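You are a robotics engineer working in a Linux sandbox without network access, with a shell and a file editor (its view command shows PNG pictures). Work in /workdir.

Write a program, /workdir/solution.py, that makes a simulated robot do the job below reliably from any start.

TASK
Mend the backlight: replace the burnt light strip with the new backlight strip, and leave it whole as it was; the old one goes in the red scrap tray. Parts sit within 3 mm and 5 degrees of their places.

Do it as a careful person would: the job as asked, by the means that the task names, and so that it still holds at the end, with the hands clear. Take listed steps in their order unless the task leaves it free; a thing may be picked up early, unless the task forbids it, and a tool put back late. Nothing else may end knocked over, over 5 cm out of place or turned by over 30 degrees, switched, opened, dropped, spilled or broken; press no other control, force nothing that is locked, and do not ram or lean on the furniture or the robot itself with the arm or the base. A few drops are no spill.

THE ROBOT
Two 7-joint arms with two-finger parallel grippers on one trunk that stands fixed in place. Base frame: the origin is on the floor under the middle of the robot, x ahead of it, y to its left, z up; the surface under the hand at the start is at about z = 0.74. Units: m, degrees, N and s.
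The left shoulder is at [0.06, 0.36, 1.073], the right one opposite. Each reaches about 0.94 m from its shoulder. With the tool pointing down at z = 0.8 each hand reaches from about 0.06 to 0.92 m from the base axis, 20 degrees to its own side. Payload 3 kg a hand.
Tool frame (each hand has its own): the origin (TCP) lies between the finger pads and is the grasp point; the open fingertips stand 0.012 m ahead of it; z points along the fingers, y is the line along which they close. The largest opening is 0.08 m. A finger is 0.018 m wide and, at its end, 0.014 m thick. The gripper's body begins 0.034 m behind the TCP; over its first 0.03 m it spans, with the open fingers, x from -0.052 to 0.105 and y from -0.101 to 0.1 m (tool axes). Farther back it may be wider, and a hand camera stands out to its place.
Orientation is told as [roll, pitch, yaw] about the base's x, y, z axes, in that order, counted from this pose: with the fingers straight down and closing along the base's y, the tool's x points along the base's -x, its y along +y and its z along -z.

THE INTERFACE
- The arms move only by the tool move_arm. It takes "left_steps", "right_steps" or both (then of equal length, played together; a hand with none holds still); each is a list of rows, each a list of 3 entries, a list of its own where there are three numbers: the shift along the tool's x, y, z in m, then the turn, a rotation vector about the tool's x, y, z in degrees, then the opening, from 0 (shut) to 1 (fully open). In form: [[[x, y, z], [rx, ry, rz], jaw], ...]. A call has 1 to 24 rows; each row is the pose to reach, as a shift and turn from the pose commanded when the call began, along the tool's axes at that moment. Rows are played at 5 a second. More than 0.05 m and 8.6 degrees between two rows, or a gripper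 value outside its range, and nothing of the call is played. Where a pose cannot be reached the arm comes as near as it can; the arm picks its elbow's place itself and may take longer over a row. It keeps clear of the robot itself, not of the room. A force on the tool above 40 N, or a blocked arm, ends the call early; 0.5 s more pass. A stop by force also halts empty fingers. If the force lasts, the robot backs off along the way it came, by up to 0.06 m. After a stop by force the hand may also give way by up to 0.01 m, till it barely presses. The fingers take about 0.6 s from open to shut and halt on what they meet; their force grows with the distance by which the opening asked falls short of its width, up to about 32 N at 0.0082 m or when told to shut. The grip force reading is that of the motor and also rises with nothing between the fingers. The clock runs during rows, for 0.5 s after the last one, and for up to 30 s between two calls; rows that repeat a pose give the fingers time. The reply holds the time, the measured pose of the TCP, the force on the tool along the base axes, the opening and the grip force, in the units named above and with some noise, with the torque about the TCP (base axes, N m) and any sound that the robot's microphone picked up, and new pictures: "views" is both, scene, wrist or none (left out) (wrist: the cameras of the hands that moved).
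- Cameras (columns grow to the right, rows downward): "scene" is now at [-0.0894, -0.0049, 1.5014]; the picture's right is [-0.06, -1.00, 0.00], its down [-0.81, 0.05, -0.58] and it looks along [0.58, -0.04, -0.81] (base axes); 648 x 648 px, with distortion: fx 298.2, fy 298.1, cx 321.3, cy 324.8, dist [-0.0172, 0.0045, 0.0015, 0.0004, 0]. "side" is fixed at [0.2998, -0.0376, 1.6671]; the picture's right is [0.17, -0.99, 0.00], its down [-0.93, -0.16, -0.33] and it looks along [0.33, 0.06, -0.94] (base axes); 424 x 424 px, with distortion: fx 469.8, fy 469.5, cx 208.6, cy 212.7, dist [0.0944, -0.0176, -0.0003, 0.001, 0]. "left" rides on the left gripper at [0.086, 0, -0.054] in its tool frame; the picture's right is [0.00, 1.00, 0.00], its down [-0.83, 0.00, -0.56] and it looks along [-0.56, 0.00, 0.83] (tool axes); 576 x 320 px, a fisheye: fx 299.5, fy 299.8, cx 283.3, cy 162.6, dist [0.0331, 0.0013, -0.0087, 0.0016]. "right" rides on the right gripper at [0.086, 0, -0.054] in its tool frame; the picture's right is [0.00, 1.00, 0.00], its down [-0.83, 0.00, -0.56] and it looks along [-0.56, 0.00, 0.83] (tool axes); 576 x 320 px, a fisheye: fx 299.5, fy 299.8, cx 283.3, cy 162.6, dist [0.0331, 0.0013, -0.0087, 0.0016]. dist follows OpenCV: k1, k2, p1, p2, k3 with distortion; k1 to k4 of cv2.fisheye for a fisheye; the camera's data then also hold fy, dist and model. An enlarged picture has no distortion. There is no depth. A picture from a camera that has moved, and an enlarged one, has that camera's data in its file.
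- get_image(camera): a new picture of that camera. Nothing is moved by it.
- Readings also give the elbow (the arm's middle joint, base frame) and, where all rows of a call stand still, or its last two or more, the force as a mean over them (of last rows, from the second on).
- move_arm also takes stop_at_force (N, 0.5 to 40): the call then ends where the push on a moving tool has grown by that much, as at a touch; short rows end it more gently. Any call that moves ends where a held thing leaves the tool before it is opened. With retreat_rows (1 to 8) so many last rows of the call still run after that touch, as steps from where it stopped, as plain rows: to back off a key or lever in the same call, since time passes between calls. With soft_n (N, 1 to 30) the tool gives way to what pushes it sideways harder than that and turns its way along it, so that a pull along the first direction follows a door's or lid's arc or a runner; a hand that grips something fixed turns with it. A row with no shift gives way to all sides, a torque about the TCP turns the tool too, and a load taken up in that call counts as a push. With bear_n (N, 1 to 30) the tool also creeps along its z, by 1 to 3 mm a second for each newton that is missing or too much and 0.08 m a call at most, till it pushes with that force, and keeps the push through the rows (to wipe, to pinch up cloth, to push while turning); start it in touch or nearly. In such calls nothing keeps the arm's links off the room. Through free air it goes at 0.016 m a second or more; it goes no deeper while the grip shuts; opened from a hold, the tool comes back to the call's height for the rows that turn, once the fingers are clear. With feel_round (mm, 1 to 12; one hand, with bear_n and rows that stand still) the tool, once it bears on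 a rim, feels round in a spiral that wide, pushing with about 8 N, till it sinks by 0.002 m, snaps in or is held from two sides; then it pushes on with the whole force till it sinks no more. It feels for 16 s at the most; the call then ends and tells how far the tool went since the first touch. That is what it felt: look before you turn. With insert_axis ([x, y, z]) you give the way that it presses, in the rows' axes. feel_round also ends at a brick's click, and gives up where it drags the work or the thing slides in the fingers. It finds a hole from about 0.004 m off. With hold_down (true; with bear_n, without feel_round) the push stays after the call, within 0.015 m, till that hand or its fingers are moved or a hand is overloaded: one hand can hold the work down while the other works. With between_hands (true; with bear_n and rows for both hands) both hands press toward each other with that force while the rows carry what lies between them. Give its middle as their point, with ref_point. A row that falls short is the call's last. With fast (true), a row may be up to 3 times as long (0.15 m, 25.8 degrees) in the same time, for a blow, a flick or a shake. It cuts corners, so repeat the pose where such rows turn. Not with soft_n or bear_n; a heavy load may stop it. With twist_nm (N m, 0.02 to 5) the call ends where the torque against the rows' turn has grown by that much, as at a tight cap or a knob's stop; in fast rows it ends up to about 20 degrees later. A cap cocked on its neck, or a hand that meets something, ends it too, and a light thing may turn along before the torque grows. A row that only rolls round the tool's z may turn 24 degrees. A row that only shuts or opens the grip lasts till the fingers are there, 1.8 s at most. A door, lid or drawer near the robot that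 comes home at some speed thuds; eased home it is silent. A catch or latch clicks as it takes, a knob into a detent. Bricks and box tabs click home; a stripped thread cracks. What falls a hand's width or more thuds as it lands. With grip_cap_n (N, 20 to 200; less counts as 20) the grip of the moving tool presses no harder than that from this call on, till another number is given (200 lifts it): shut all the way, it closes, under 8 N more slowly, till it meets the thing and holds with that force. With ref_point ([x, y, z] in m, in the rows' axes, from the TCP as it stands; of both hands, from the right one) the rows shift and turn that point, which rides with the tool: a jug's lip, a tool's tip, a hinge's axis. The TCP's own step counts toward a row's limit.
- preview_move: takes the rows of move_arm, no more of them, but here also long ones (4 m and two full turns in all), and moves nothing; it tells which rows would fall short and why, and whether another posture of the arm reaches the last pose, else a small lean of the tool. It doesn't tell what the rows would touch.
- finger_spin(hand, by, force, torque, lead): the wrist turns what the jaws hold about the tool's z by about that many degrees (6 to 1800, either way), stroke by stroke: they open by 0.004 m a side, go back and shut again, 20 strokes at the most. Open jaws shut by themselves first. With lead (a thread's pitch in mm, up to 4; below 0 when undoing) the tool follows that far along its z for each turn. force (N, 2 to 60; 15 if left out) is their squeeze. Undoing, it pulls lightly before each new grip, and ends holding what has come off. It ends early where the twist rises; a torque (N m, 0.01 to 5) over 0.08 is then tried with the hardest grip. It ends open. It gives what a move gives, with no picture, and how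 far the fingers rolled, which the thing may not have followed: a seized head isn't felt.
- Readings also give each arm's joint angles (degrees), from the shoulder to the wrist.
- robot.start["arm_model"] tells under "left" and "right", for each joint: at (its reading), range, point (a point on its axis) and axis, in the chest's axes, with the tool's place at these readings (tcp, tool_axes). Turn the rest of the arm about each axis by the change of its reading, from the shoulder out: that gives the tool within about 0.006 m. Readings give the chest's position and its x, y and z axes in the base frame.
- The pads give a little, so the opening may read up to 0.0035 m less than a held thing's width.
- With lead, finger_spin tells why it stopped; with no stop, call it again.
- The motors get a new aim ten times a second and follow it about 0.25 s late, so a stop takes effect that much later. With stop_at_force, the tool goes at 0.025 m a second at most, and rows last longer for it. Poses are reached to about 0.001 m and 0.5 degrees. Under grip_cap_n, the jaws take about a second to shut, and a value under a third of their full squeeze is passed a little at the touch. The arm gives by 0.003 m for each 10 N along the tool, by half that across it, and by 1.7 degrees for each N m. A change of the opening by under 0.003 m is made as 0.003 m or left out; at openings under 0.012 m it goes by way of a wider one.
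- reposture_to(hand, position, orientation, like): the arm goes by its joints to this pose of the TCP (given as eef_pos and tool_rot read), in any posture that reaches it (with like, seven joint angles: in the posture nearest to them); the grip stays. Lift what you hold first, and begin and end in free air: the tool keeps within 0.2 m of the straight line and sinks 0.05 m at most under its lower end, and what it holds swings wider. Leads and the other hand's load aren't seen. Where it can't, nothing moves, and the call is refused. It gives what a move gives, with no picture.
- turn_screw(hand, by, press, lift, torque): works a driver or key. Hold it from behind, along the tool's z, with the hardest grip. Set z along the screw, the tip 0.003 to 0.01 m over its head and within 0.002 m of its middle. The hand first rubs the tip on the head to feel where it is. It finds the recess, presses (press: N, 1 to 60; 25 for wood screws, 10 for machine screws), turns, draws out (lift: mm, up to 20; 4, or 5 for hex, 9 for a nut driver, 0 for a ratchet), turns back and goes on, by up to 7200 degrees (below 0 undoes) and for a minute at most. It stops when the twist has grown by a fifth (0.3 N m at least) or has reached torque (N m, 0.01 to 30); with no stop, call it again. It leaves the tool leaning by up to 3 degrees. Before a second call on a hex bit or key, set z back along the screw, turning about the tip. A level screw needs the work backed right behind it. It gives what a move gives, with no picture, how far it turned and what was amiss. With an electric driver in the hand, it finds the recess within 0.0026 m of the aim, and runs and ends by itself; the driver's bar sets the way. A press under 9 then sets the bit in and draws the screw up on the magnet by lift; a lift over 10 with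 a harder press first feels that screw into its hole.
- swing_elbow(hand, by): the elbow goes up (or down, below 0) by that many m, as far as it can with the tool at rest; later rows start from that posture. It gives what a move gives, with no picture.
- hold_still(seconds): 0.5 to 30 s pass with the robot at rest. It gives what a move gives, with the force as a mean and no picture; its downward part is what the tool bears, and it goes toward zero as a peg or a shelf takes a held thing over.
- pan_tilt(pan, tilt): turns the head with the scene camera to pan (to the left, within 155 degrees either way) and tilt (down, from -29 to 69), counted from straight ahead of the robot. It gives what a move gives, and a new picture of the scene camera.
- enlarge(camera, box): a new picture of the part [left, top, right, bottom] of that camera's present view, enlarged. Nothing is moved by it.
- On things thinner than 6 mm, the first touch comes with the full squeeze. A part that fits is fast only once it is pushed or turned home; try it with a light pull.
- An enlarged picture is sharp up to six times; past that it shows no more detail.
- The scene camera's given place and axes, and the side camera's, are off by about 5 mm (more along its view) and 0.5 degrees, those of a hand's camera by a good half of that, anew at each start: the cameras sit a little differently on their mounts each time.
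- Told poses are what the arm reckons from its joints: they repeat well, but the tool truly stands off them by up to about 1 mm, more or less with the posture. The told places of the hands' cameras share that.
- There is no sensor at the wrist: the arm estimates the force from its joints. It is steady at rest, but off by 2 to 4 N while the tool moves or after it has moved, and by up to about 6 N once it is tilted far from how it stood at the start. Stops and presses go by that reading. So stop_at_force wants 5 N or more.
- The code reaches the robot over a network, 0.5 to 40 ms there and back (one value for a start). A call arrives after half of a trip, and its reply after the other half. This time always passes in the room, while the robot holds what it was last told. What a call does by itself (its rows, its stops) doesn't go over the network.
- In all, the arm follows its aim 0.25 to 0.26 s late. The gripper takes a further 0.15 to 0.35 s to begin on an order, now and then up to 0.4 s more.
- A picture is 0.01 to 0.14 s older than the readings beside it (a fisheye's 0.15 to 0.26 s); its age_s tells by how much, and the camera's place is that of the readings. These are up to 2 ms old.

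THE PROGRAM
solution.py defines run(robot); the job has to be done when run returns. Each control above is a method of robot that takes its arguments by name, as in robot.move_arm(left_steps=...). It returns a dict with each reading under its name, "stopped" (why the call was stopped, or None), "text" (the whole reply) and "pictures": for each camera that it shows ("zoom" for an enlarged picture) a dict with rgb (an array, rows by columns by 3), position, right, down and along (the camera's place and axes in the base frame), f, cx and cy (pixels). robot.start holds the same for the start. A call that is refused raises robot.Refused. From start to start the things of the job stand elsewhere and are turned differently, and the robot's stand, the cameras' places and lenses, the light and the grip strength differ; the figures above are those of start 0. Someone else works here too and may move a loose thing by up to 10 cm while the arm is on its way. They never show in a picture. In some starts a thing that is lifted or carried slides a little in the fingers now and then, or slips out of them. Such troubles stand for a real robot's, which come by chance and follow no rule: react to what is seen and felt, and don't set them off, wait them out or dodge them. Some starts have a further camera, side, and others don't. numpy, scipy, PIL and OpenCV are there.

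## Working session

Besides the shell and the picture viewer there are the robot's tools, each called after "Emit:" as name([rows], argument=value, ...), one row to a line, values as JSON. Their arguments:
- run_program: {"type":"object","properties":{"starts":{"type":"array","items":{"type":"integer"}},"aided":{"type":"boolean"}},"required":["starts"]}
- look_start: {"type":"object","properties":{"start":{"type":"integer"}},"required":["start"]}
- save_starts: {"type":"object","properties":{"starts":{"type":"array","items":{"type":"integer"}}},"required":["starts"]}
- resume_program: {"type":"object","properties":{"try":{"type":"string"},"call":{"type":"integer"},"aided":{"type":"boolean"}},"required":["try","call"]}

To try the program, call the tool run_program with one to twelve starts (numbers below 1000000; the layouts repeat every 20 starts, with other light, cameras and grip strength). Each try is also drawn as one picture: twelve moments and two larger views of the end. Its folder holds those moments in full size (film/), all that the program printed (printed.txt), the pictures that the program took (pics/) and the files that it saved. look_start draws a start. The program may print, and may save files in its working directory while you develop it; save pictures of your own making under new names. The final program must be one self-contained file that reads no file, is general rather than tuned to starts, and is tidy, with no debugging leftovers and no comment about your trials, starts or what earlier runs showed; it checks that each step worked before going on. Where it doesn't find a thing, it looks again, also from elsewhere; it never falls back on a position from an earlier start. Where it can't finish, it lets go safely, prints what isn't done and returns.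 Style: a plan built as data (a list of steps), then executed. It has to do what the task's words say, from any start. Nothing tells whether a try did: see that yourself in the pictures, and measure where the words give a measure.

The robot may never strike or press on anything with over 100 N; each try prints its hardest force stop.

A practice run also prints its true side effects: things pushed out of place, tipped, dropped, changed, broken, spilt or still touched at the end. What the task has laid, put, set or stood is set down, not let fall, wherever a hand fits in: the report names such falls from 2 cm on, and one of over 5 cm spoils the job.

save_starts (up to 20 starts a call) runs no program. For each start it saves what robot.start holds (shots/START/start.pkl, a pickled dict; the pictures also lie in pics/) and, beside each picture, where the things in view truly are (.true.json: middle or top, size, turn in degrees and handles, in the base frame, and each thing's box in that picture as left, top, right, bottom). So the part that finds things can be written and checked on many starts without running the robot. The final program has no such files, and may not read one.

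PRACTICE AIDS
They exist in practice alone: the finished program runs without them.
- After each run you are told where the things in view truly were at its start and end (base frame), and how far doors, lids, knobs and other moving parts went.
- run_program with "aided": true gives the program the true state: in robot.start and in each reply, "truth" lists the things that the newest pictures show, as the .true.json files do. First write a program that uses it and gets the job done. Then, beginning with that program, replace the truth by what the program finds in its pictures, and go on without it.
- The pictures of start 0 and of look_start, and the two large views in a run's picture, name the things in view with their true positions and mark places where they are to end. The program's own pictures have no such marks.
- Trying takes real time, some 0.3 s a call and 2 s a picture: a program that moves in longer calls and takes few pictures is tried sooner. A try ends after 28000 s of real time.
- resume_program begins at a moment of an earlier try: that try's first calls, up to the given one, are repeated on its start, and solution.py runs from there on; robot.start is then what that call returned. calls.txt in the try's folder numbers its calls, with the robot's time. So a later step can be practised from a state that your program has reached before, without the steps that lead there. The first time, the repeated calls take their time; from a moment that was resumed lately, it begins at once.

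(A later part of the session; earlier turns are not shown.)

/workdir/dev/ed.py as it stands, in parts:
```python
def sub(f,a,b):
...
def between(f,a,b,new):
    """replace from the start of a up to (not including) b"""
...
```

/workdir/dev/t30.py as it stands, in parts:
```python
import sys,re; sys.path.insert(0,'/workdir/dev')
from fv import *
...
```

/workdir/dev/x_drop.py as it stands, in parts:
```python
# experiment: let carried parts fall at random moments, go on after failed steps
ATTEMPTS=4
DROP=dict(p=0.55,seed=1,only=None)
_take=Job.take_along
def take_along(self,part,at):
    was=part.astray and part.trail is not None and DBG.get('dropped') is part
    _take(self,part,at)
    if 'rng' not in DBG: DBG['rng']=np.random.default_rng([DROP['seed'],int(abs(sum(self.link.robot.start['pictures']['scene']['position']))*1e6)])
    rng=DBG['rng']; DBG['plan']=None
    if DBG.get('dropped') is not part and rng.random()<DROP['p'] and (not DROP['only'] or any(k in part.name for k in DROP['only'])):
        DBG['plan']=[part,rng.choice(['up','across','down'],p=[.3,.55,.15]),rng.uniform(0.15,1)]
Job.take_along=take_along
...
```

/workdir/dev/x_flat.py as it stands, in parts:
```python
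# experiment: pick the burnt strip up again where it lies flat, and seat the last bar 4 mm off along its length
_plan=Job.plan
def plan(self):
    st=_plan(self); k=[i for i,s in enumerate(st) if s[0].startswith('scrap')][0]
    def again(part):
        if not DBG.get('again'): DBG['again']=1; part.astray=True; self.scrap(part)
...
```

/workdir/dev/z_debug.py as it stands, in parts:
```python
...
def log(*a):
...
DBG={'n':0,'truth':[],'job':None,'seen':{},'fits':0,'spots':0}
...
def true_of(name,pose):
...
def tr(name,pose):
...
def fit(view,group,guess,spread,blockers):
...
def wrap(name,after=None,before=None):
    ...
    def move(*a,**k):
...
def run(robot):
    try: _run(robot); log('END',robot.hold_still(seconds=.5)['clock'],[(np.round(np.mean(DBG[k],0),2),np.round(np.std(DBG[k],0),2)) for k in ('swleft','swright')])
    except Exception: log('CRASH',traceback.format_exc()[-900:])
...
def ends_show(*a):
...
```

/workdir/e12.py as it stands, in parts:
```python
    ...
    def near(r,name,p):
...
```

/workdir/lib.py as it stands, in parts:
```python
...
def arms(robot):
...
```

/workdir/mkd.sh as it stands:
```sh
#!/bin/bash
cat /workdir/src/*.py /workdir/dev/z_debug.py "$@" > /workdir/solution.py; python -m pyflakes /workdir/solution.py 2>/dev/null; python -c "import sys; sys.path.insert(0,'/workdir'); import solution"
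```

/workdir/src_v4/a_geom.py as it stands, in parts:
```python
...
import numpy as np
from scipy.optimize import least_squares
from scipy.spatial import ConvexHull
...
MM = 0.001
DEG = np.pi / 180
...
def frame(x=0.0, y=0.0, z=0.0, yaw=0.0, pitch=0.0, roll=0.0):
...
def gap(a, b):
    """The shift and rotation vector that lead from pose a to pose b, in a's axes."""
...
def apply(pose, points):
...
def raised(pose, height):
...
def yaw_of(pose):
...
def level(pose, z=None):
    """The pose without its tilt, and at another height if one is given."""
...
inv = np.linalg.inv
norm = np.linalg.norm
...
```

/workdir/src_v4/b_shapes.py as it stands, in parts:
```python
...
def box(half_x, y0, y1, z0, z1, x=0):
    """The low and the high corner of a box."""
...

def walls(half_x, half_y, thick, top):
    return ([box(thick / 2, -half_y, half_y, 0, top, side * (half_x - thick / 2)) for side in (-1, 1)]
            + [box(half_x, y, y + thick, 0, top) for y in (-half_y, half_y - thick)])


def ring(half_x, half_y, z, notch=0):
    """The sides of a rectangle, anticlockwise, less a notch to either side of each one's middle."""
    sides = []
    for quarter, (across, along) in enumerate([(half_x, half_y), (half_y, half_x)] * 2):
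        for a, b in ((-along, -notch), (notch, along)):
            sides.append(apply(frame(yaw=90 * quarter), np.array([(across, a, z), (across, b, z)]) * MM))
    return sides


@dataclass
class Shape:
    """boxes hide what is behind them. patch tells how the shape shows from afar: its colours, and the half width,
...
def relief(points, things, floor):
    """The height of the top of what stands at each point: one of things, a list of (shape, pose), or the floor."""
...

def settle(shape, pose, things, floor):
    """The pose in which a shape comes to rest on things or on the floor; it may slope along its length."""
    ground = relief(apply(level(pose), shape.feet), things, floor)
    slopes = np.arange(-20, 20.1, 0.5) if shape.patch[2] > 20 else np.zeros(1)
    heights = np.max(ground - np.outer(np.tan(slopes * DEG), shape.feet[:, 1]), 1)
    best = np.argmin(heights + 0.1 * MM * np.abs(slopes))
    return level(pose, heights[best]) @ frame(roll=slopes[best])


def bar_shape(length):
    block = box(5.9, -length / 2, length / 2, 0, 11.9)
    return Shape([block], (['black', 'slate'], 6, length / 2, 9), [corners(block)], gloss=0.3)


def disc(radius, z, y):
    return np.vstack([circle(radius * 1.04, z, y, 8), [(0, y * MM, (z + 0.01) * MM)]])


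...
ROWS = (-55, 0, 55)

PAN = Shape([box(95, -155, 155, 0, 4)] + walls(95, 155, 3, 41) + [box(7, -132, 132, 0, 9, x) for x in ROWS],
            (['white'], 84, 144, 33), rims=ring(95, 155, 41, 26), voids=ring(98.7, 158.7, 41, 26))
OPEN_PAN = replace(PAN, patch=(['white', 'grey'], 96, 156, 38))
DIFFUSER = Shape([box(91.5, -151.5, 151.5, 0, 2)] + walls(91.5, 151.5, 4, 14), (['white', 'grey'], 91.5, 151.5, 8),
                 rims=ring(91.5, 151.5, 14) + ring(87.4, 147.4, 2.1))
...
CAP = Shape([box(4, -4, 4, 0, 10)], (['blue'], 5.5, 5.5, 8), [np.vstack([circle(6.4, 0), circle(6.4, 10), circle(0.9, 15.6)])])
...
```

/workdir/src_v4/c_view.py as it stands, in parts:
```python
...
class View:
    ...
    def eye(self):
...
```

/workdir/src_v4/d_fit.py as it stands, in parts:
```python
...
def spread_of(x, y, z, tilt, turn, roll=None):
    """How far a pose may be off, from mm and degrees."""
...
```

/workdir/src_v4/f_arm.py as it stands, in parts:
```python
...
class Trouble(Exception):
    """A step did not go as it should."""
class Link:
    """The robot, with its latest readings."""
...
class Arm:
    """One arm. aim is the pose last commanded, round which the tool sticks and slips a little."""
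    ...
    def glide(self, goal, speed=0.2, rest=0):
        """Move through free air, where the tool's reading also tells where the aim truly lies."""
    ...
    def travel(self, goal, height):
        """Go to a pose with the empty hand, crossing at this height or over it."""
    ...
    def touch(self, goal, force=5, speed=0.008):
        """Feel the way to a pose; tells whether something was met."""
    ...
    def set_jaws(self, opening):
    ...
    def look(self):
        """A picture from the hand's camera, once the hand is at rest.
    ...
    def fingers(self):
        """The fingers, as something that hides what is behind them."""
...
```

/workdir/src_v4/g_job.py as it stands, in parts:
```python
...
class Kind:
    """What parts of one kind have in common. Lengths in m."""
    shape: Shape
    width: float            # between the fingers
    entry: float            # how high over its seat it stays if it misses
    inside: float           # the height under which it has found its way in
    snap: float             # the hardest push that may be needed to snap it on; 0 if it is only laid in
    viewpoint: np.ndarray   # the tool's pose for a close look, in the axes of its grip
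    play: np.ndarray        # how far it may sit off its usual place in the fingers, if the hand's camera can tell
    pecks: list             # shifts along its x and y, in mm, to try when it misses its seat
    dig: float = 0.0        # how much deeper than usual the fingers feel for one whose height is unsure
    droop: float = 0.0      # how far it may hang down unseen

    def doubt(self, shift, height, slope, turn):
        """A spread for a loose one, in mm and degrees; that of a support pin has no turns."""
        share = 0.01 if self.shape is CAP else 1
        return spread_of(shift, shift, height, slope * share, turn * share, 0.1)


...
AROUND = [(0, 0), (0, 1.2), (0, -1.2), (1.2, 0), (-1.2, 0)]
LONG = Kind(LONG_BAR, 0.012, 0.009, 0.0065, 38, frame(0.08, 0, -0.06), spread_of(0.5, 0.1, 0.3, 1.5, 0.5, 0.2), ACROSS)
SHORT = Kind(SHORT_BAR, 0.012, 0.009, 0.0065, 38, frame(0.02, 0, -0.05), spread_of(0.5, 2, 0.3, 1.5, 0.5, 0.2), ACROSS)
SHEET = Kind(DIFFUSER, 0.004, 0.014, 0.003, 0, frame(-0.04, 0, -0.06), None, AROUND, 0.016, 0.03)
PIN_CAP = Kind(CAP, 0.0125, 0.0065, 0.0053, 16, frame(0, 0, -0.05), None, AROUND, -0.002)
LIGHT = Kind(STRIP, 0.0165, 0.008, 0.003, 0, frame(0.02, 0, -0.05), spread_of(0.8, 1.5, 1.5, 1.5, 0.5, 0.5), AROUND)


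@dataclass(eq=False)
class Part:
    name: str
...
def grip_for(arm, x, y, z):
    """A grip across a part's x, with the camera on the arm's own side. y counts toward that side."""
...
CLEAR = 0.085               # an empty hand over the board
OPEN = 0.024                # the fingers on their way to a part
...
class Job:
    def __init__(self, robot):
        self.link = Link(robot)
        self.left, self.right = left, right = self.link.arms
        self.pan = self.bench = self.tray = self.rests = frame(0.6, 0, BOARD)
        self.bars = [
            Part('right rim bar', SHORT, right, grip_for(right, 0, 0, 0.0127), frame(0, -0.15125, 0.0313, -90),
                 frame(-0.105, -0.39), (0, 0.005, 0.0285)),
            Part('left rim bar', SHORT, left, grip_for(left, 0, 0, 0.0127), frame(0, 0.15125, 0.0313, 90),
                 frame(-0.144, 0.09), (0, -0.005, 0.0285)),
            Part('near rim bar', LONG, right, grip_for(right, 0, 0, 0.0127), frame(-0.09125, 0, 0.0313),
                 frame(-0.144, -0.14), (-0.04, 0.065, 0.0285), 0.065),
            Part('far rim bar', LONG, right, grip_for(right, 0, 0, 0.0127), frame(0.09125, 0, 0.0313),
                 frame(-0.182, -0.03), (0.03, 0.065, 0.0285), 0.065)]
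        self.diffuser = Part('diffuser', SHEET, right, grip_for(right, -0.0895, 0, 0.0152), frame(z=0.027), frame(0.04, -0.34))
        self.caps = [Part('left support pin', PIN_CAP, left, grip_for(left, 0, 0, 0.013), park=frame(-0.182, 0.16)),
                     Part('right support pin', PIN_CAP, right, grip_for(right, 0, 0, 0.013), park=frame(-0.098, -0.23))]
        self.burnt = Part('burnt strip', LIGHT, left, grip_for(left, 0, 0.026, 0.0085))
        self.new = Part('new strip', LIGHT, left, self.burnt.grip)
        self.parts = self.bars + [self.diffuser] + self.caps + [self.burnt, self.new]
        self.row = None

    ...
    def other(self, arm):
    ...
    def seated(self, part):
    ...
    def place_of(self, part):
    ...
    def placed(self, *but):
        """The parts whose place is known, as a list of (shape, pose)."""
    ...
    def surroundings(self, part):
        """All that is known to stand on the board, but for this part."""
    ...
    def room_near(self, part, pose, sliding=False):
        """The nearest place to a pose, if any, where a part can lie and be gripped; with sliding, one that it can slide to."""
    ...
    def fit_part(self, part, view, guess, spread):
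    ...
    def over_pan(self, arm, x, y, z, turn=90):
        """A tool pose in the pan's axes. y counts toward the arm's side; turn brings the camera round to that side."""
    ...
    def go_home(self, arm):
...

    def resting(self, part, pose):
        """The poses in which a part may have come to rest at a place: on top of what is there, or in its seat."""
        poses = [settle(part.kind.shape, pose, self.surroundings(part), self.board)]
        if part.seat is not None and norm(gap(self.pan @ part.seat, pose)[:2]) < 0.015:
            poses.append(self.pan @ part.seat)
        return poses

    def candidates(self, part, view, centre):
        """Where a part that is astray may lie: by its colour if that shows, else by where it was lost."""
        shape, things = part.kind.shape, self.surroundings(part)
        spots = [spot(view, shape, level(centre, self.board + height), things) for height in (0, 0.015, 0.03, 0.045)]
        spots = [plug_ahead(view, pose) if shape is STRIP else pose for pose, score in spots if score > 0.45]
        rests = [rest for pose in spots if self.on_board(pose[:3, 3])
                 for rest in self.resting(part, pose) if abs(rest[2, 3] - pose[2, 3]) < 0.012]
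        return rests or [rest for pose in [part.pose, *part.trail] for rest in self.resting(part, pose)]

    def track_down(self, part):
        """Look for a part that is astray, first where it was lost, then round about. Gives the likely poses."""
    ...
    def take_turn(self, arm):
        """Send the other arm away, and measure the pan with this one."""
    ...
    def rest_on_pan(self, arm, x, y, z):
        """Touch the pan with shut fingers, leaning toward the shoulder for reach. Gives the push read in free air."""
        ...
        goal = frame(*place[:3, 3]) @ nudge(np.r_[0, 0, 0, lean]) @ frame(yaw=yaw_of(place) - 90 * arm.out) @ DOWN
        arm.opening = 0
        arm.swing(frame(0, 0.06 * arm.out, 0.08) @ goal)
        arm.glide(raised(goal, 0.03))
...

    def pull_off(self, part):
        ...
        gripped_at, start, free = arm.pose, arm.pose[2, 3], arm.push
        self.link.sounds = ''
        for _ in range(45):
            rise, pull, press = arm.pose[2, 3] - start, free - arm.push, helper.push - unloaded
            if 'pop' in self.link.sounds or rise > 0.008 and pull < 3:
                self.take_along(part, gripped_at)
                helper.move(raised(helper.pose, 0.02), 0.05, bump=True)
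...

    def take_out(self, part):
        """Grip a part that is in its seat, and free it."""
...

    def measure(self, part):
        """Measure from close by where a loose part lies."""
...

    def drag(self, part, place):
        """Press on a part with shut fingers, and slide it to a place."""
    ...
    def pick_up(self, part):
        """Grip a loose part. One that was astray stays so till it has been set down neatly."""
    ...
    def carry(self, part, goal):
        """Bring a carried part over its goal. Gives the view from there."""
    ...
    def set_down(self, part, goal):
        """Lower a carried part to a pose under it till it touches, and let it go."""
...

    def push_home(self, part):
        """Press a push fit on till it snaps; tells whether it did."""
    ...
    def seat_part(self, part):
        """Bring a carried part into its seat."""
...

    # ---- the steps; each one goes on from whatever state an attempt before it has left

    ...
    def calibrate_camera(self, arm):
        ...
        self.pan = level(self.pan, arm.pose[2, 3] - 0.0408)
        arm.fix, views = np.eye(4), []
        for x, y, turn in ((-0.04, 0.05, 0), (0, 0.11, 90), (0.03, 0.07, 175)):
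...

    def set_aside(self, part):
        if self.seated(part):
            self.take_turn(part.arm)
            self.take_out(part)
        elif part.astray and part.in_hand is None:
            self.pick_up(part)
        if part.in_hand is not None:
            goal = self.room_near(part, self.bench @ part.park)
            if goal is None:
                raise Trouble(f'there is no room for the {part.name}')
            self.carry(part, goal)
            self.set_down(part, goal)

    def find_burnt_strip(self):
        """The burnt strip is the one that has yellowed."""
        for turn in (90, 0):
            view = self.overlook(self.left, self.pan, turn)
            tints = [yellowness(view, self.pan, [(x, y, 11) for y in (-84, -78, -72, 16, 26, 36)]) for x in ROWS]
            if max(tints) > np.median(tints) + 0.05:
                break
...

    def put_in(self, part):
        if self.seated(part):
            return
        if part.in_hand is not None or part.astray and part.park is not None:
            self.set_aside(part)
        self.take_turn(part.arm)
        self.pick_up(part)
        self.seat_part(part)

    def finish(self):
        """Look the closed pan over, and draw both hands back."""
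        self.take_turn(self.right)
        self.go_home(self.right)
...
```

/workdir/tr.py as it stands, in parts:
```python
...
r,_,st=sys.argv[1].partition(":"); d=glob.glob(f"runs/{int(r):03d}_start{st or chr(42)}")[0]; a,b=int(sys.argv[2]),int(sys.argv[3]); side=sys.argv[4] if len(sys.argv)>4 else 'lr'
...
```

View /workdir/v/a.png

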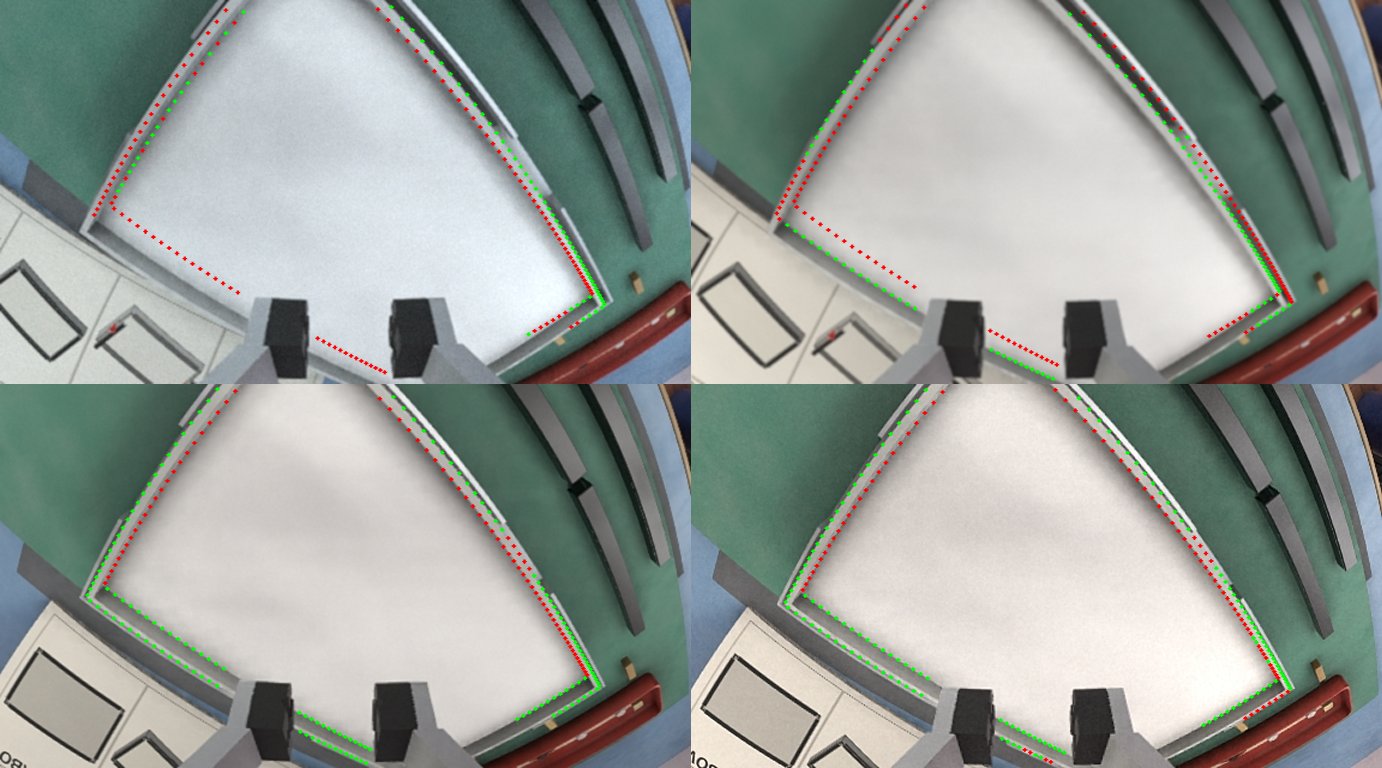

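```bash
cd /workdir && cat > dev/e70.py <<'EOF'
import sys; sys.path.insert(0,'/workdir/dev')
from ed import *
sub('a_geom.py','import least_squares','import least_squares, linprog')
between('b_shapes.py','def walls(','def ring(','''def walls(half_x, half_y, thick, top, notch=0):
    """Four walls, less a notch to either side of the long ones' middle."""
    return ([box(thick / 2, *span, 0, top, side * (half_x - thick / 2))
             for side in (-1, 1) for span in ((-half_y, -notch), (notch, half_y))]
            + [box(half_x, y, y + thick, 0, top) for y in (-half_y, half_y - thick)])


''')
between('b_shapes.py','def settle(','def bar_shape(','''def settle(shape, pose, things, floor):
    """The pose in which a shape comes to rest on things or on the floor; it may slope the ways in which it is long."""
    ground = relief(apply(level(pose), shape.feet), things, floor)
    limits = [(-0.36, 0.36) if half > 20 else (0, 0) for half in shape.patch[1:3]] + [(0, None)]
    across, along, height = linprog([0, 0, 1], -(shape.feet + (0, 0, 1)), -ground, bounds=limits).x
    return level(pose, height) @ frame(pitch=-np.arctan(across) / DEG, roll=np.arctan(along) / DEG)


''')
sub('b_shapes.py','''def disc(''','''def toppled_cap(way):
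    """A support pin on its side, with its tip toward +y or -y."""
    pose = frame(0, -7.8 * MM * way, 6.4 * MM, roll=-90 * way)
    return Shape([box(6.4, -7.8, 7.8, 0, 12.8)], (['blue'], 6.4, 7.8, 8), [apply(pose, CAP.hulls[0])])


def disc(''')
sub('b_shapes.py','''PAN = Shape([box(95, -155, 155, 0, 4)] + walls(95, 155, 3, 41) + [box(7, -132, 132, 0, 9, x) for x in ROWS],
''','''PAN = Shape([box(95, -155, 155, 0, 4)] + walls(95, 155, 3, 27) + walls(95, 155, 3, 41, 20)
            + [box(7, -132, 132, 0, 9, x) for x in ROWS],
''')
sub('b_shapes.py','''DIFFUSER = Shape(''','''LEDGE = Shape([box(95, -155, 155, 0, 27)])          # what bears the diffuser
DIFFUSER = Shape(''')

g='g_job.py'
sub(g,'''@dataclass
class Kind:''','''@dataclass(eq=False)
class Kind:''')
sub(g,'''    droop: float = 0.0      # how far it may hang down unseen
''','''    droop: float = 0.0      # how far it may hang down unseen
    leans: tuple = ()       # for a toppled one: how the hand leans to grip it, and to let it go so that it stands
''')
sub(g,'''None, AROUND, 0.016, 0.03)''','''None, SHORT_OF, 0.016, 0.03)''')
sub(g,'''LONG = Kind(''','''SHORT_OF = [(-0.4, 0), (-0.4, 0), (0, 1), (0, -1), (-1.2, 0), (0.8, 0)]
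LONG = Kind(''')
sub(g,'''16, frame(0, 0, -0.05), None, AROUND, -0.002)
''','''16, frame(-0.056, 0, -0.07), None, AROUND, -0.002)
TOPPLED = [replace(PIN_CAP, shape=toppled_cap(way), snap=0, dig=0, leans=(42, -22)[::way]) for way in (1, -1)]
''')
sub(g,'''        self.caps = [Part('left support pin', PIN_CAP, left, grip_for(left, 0, 0, 0.013), park=frame(-0.182, 0.16)),
                     Part('right support pin', PIN_CAP, right, grip_for(right, 0, 0, 0.013), park=frame(-0.098, -0.23))]
''','''        self.caps = [Part('left support pin', PIN_CAP, left, grip_for(left, *CAP_GRIP), park=frame(-0.182, 0.16)),
                     Part('right support pin', PIN_CAP, right, grip_for(right, *CAP_GRIP), park=frame(-0.098, -0.23))]
''')
sub(g,'''SOLES = ''','''CAP_GRIP = 0, 0, 0.013      # in a support pin's axes
SOLES = ''')
between(g,'    def resting(','    def candidates(','''    def resting(self, part, pose):
        """The poses in which a part may have come to rest at a place: on what is there, in its seat or half in it."""
        things, places, seats = self.surroundings(part), [pose], []
        way = np.full(6, np.inf) if part.seat is None else gap(self.pan @ part.seat, pose)
        if part is self.diffuser:
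            things.append((LEDGE, self.pan))
            shifts = [(0, 0.004, -0.004) if abs(shift) < 0.012 else (shift,) for shift in way[:2]]
            places += [self.pan @ frame(x, y) for x, y in itertools.product(*shifts) if abs(way[5]) < 5 * DEG]
        elif norm(way[:2]) < 0.015:
            seats = [self.pan @ part.seat]
        return [settle(part.kind.shape, place, things, self.board) for place in places] + seats

''')
between(g,'    def measure(','    def drag(','''    def fit_toppled(self, cap, view, near):
        """The likeliest way in which a support pin lies on its side near a pose: kind, pose and support."""
        fits = []
        for kind, yaw in itertools.product(TOPPLED, range(-120, 60, 15)):
            guess = settle(kind.shape, frame(*near[:3, 3], yaw), self.surroundings(cap), self.board)
            fits.append((kind, *fit(view, [(kind.shape, np.eye(4))], guess, spread_of(2.5, 2.5, 0.5, 0.1, 4), [(PAN, self.pan)])))
        return max(fits, key=lambda result: result[2])

    def hand_over(self, cap, arm):
        cap.arm, cap.grip = arm, grip_for(arm, *CAP_GRIP)

    def measure(self, part):
        """Measure from close by where a loose part lies. A toppled support pin goes to the arm that can stand it up."""
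        arm, part.kind = part.arm, PIN_CAP if part in self.caps else part.kind
        guesses = self.track_down(part) if part.astray else [part.pose]
        spread = part.kind.doubt(3, 0.5, 0.5, 1) if part.astray else part.kind.doubt(3, 0.2, 0.1, 1.5)
        self.go_home(self.other(arm))
        arm.opening = OPEN
        arm.travel(level(guesses[0]) @ part.grip @ part.kind.viewpoint, self.board + CLEAR)
        view = arm.look()
        pose, support = max((self.fit_part(part, view, guess, spread) for guess in guesses), key=lambda result: result[1])
        if part in self.caps and support < 0.9:
            lying = self.fit_toppled(part, view, pose)
            if lying[2] > max(support + 0.1, 0.6):
                (part.kind, pose, support), part.astray = lying, True
        if support < 0.5 or not (part.astray or ends_show(view, part.kind.shape, pose, self.placed(part) + [(PAN, self.pan)])):
            part.astray = True
            raise Trouble(f'the {part.name} is not where it was')
        part.pose = pose if part.astray else level(pose)
        if part.kind.leans and arm is not self.diffuser.arm:
            self.hand_over(part, self.diffuser.arm)
            self.measure(part)

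''')
sub(g,'''    def push_home(self, part):''','''    def stand_up(self, cap):
        """Lay a toppled support pin on the parked diffuser, where the hand has room to lean, and tip it upright there."""
        arm, place = cap.arm, level(self.diffuser.pose) @ frame(0, -0.015, 0.002)
        self.carry(cap, place)
        self.set_down(cap, place)
        cap.astray = True
        for lean, opening in zip(cap.kind.leans, (0, OPEN)):
            goal = raised(cap.pose @ cap.grip, 0.002) @ frame(pitch=lean)
            arm.glide(raised(goal, 0.03))
            arm.glide(raised(goal, 0.008), 0.05)
            arm.touch(raised(goal, -0.004))
            arm.move(raised(arm.aim, 0.001), 0.02, bump=True)
            arm.set_jaws(opening)
            arm.glide(raised(arm.aim, 0.03), 0.05)
        self.pick_up(cap)
        if cap.kind.leans:
            raise Trouble(f'the {cap.name} does not stay upright')

    def push_home(self, part):''')
sub(g,'''        self.link.sounds = ''
        arm.touch(raised(goal, -0.003) @ inv(part.in_hand), 6, 0.007)
        entered = (self.place_of(part) @ part.grip)[2, 3] - (goal @ part.grip)[2, 3] < kind.inside
        return 'snap' in self.link.sounds or entered and (not kind.snap or self.push_home(part))
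''','''        self.link.sounds, width = '', arm.width
        arm.touch(raised(goal, -0.003) @ inv(part.in_hand), 6, 0.007)
        entered = (self.place_of(part) @ part.grip)[2, 3] - (goal @ part.grip)[2, 3] < kind.inside
        if kind.snap:
            return 'snap' in self.link.sounds or entered and self.push_home(part)
        return entered and arm.width < width + 0.0002       # one that is caught at its far side pries the jaws apart
''')
sub(g,'''    # ---- the steps; each one''','''    def feel_diffuser(self, arm, x, y, turn):
        """Touch the diffuser with shut fingers. Gives how high the board is if the diffuser lies flat in the pan."""
        arm.opening = 0
        arm.travel(self.over_pan(arm, x, y, 0.07, turn), self.board + CLEAR)
        if not arm.touch(raised(arm.aim, -0.06), 6):
            raise Trouble('the diffuser is not to be felt')
        return arm.pose[2, 3] - 0.0408

    # ---- the steps; each one''')
between(g,'''        arm.opening = 0
        arm.travel(self.over_pan(arm, -0.02, 0.07, 0.07, 0)''','        arm.fix, views =','''        self.pan = level(self.pan, self.feel_diffuser(arm, -0.02, 0.07, 0))
''')
between(g,'    def set_aside(','    def find_burnt_strip(','''    def set_aside(self, part):
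        if self.seated(part):
            self.take_turn(part.arm)
            self.take_out(part)
        elif part.astray and part.in_hand is None:
            self.pick_up(part)
        if part.in_hand is None:
            return
        if part.kind.leans:
            self.stand_up(part)
        goal = self.room_near(part, self.bench @ part.park)
        if goal is None:
            raise Trouble(f'there is no room for the {part.name}')
        self.carry(part, goal)
        self.set_down(part, goal)
        if part in self.caps:
            self.hand_over(part, self.link.arms[self.caps.index(part)])

''')
between(g,'    def put_in(','    def finish(','''    def put_in(self, part):
        if part.in_hand is not None or part.astray and part.park is not None:
            self.set_aside(part)
        if not self.seated(part):
            self.take_turn(part.arm)
            self.pick_up(part)
            self.seat_part(part)
        if part is self.diffuser and self.feel_diffuser(part.arm, 0, 0, 90) > self.board + 0.0035:
            part.pose, part.astray = self.pan @ part.seat, True
            raise Trouble('the diffuser does not lie flat')

''')
EOF
python dev/e70.py && cat >> dev/z_debug.py <<'EOF'

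_mv=Arm.move; _gl=Arm.glide
def ev(*a):
    with open('moves.pkl','ab') as f: pickle.dump(a,f)
def mv(self,goal,speed=0.2,rest=0,bump=False,**o):
    a=self.aim
    try: r=_mv(self,goal,speed,rest,bump,**o)
    except Trouble: ev(self.side,'lost',DBG['n'],a,self.aim,self.pose,speed,goal); raise
    ev(self.side,'move' if not r['stopped'] else 'touch' if 'stop_at_force' in o and 'the force on the tool' in r['stopped'] else 'lost',DBG['n'],a,self.aim,self.pose,speed,goal); return r
def gl(self,*a,**k):
    _gl(self,*a,**k); ev(self.side,'glide',DBG['n'],None,self.aim,self.pose,0,None)
Arm.move=mv; Arm.glide=gl
_sw2=Arm.swing
def sw2(self,goal):
    _sw2(self,goal); ev(self.side,'swing',DBG['n'],None,self.aim,self.pose,0,goal)
Arm.swing=sw2
_la=Link.lose_aims
def la(self):
    _la(self)
    for a in self.arms: ev(a.side,'reset',DBG['n'],None,a.aim,a.pose,0,None)
Link.lose_aims=la
wrap('feel_diffuser',lambda j,r,*a:log(f'  felt {(r-j.board)*1e3:.1f}'))
wrap('fit_toppled',lambda j,r,c,v,n:log(f"  LYING? #{DBG['n']} f{DBG['fits']-24}.. {r[0].leans} yaw {yaw_of(r[1]):.0f} s={r[2]:.2f}",tr(c.name,r[1]),(true_of(c.name,r[1]) or {}).get('yaw')))
wrap('stand_up',before=lambda j,c:log('  STAND UP',f"#{DBG['n']}"),after=lambda j,r,c:log('  STOOD'))
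EOF
sed -i "s/for k in ('swleft','swright')\])/for k in ('swleft','swright') if k in DBG])/" dev/z_debug.py; cat lg.py; for r in 29:1 29:21 29:22 29:23 29:24 29:25; do d=runs/029_start${r#*:}; n=$(grep "put_in new strip" -A12 $d/log.txt | grep hold | tail -1 | sed 's/.*#\([0-9]*\).*/\1/'); python tr.py $r $((n+2)) $((n+3)) l | cut -c1-66; done
```

```text
"""lg.py RUN [starts] : one short line per step"""
import sys,glob,re
run=int(sys.argv[1]); ds=[d for d in sorted(glob.glob(f'runs/{run:03d}_*')) if len(sys.argv)<3 or d.split('start')[1] in sys.argv[2:]]
for d in ds:
    print('#####',d); out=''
    for l in open(d+'/log.txt'):
        l=l.rstrip()
        if 'TROUBLE dropped' in l: continue
        l=re.sub(r'(right|left|near|far|burnt|new) (rim bar|support pin|strip) ?','',l) if not l.startswith('==') else l
        l=l.replace('GUESSES','G').replace(', ',',') if 'GUESSES' in l else l
        if l.startswith('  G '): out+=' <'+l.strip().split('),')[0]+')>'; continue
        if l.startswith('=='):
            w=l.split(); out+=' | '+{'set_aside':'-','put_in':'+'}.get(w[1],w[1][:5]+' ')+''.join(x[0] for x in w[2:-2])
        elif m:=re.search(r'PULL.*max (\d+) last.*\((-?\d+), (-?\d+), (-?[\d.]+)\), \(',l): pass
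        elif m:=re.match(r'  touch \[(\S+) (\S+) (\S+)',l): out+=f' t{m[3]}'
        elif 'TROUBLE' in l or 'MOVED' in l or 'CRASH' in l or 'REFUSED' in l or 'ROW' in l or 'GUESSES' in l or 'DROP' in l or 'TRUE' in l or 'DRAG' in l or 'GAVE' in l: out+=' <'+re.sub(' +',' ',l.strip().replace('TROUBLE ','').replace('the ',''))[:70]+' '+''.join(re.findall(r'#\d+$',l)[:len(l)>80])+'>'
        elif m:=re.search(r'(#\d+).*heard: (?!pop|snap)([^|]*)',l): out+=f' <{m[1]} {m[2][:40]}>'
        elif m:=re.search(r'(#\d+).*\((\w)\w+ hand\).*passed its',l): out+=f' <{m[1]} 40N{m[2]}>'
        elif m:=re.search(r'(#\d+).*(left the tool|out of reach)',l): out+=f' <{m[1]} {m[2]}>'
        elif l.startswith('END'): out+=' '+l[:10]
    print(out)
396 540.3 hold L 576.5 229.9 918.4 [0.2 0.0 -90.1] F-1,-1,1 w23.8 
397 540.3 get_ L 576.5 229.9 918.4 [0.2 0.0 -90.1] F-1,-1,1 w23.8 
396 542.2 hold L 576.6 229.7 918.2 [-0.1 0.0 -89.8] F0,1,1 w24.0 [
397 542.2 get_ L 576.6 229.7 918.2 [-0.1 0.0 -89.8] F0,1,1 w24.0 t
389 541.6 hold L 476.6 280.6 918.6 [-0.1 -0.1 -90.0] F1,1,-0 w23.8
390 541.6 get_ L 476.6 280.6 918.6 [-0.1 -0.1 -90.0] F1,1,-0 w23.8
406 549.0 hold L 627.0 230.5 917.9 [-0.1 0.0 -89.9] F3,-1,0 w23.8 
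407 549.0 get_ L 627.0 230.5 917.9 [-0.1 0.0 -89.9] F3,-1,0 w23.8 
403 543.0 hold L 526.9 180.0 918.3 [0.0 0.0 -90.1] F-1,1,1 w23.8 [
404 543.0 get_ L 526.9 180.0 918.3 [0.0 0.0 -90.1] F-1,1,1 w23.8 t
391 540.6 hold L 527.9 179.9 917.9 [-0.2 0.0 -90.1] F-1,1,-0 w23.8
392 540.6 get_ L 527.9 179.9 917.9 [-0.2 0.0 -90.1] F-1,1,-0 w23.8
```

```bash
cd /workdir && for s in 1 21 22 23 24 25 26 28; do d=runs/029_start$s; n=$(grep "put_in new strip" -A14 $d/log.txt | sed '/put_in right/,$d' | grep "  hold" | tail -1 | sed 's/.*#\([0-9]*\).*/\1/'); python tr.py 29:$s $((n+2)) $((n+3)) l | cut -c1-72 | awk '{printf "%s %s  ", $8,$12}'; echo; done
python - <<'EOF'
import re
s=open('/workdir/lg.py').read()
s=s.replace("or 'GAVE' in l:","or 'GAVE' in l or 'STAND' in l or 'STOOD' in l or 'felt' in l and '#' not in l and float(l.split()[1])>2 and '+' in out:")
open('/workdir/lg.py','w').write(s)
s=open('/workdir/dev/x_drop.py').read()
s=s.replace("DROP=dict(p=0.55,seed=1,only=None)","DROP=dict(p=0.9,seed=2,only=('pin','diffuser'))").replace("ATTEMPTS=4","ATTEMPTS=6").replace("p=[.3,.55,.15]","p=[.3,.4,.3]")
# stop after the diffuser is back
s+='''
_plan=Job.plan
Job.plan=lambda self:_plan(self)[:DROP.get('upto',-5)]
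'''
open('/workdir/dev/x_drop.py','w').write(s)
EOF
./mkd.sh dev/x_drop.py
```

```text
[0.1 w15.8  [0.1 w15.8  
[0.0 w16.0  [0.0 w16.0  
[-0.1 w16.0  [-0.1 w16.0  
[-0.1 w15.7  [-0.1 w15.7  
[0.0 w15.8  [0.0 w15.8  
[-0.3 w15.7  [-0.3 w15.7  
[-0.2 w15.8  [-0.3 w15.8  
[0.0 w15.6  [0.0 w15.6  
```

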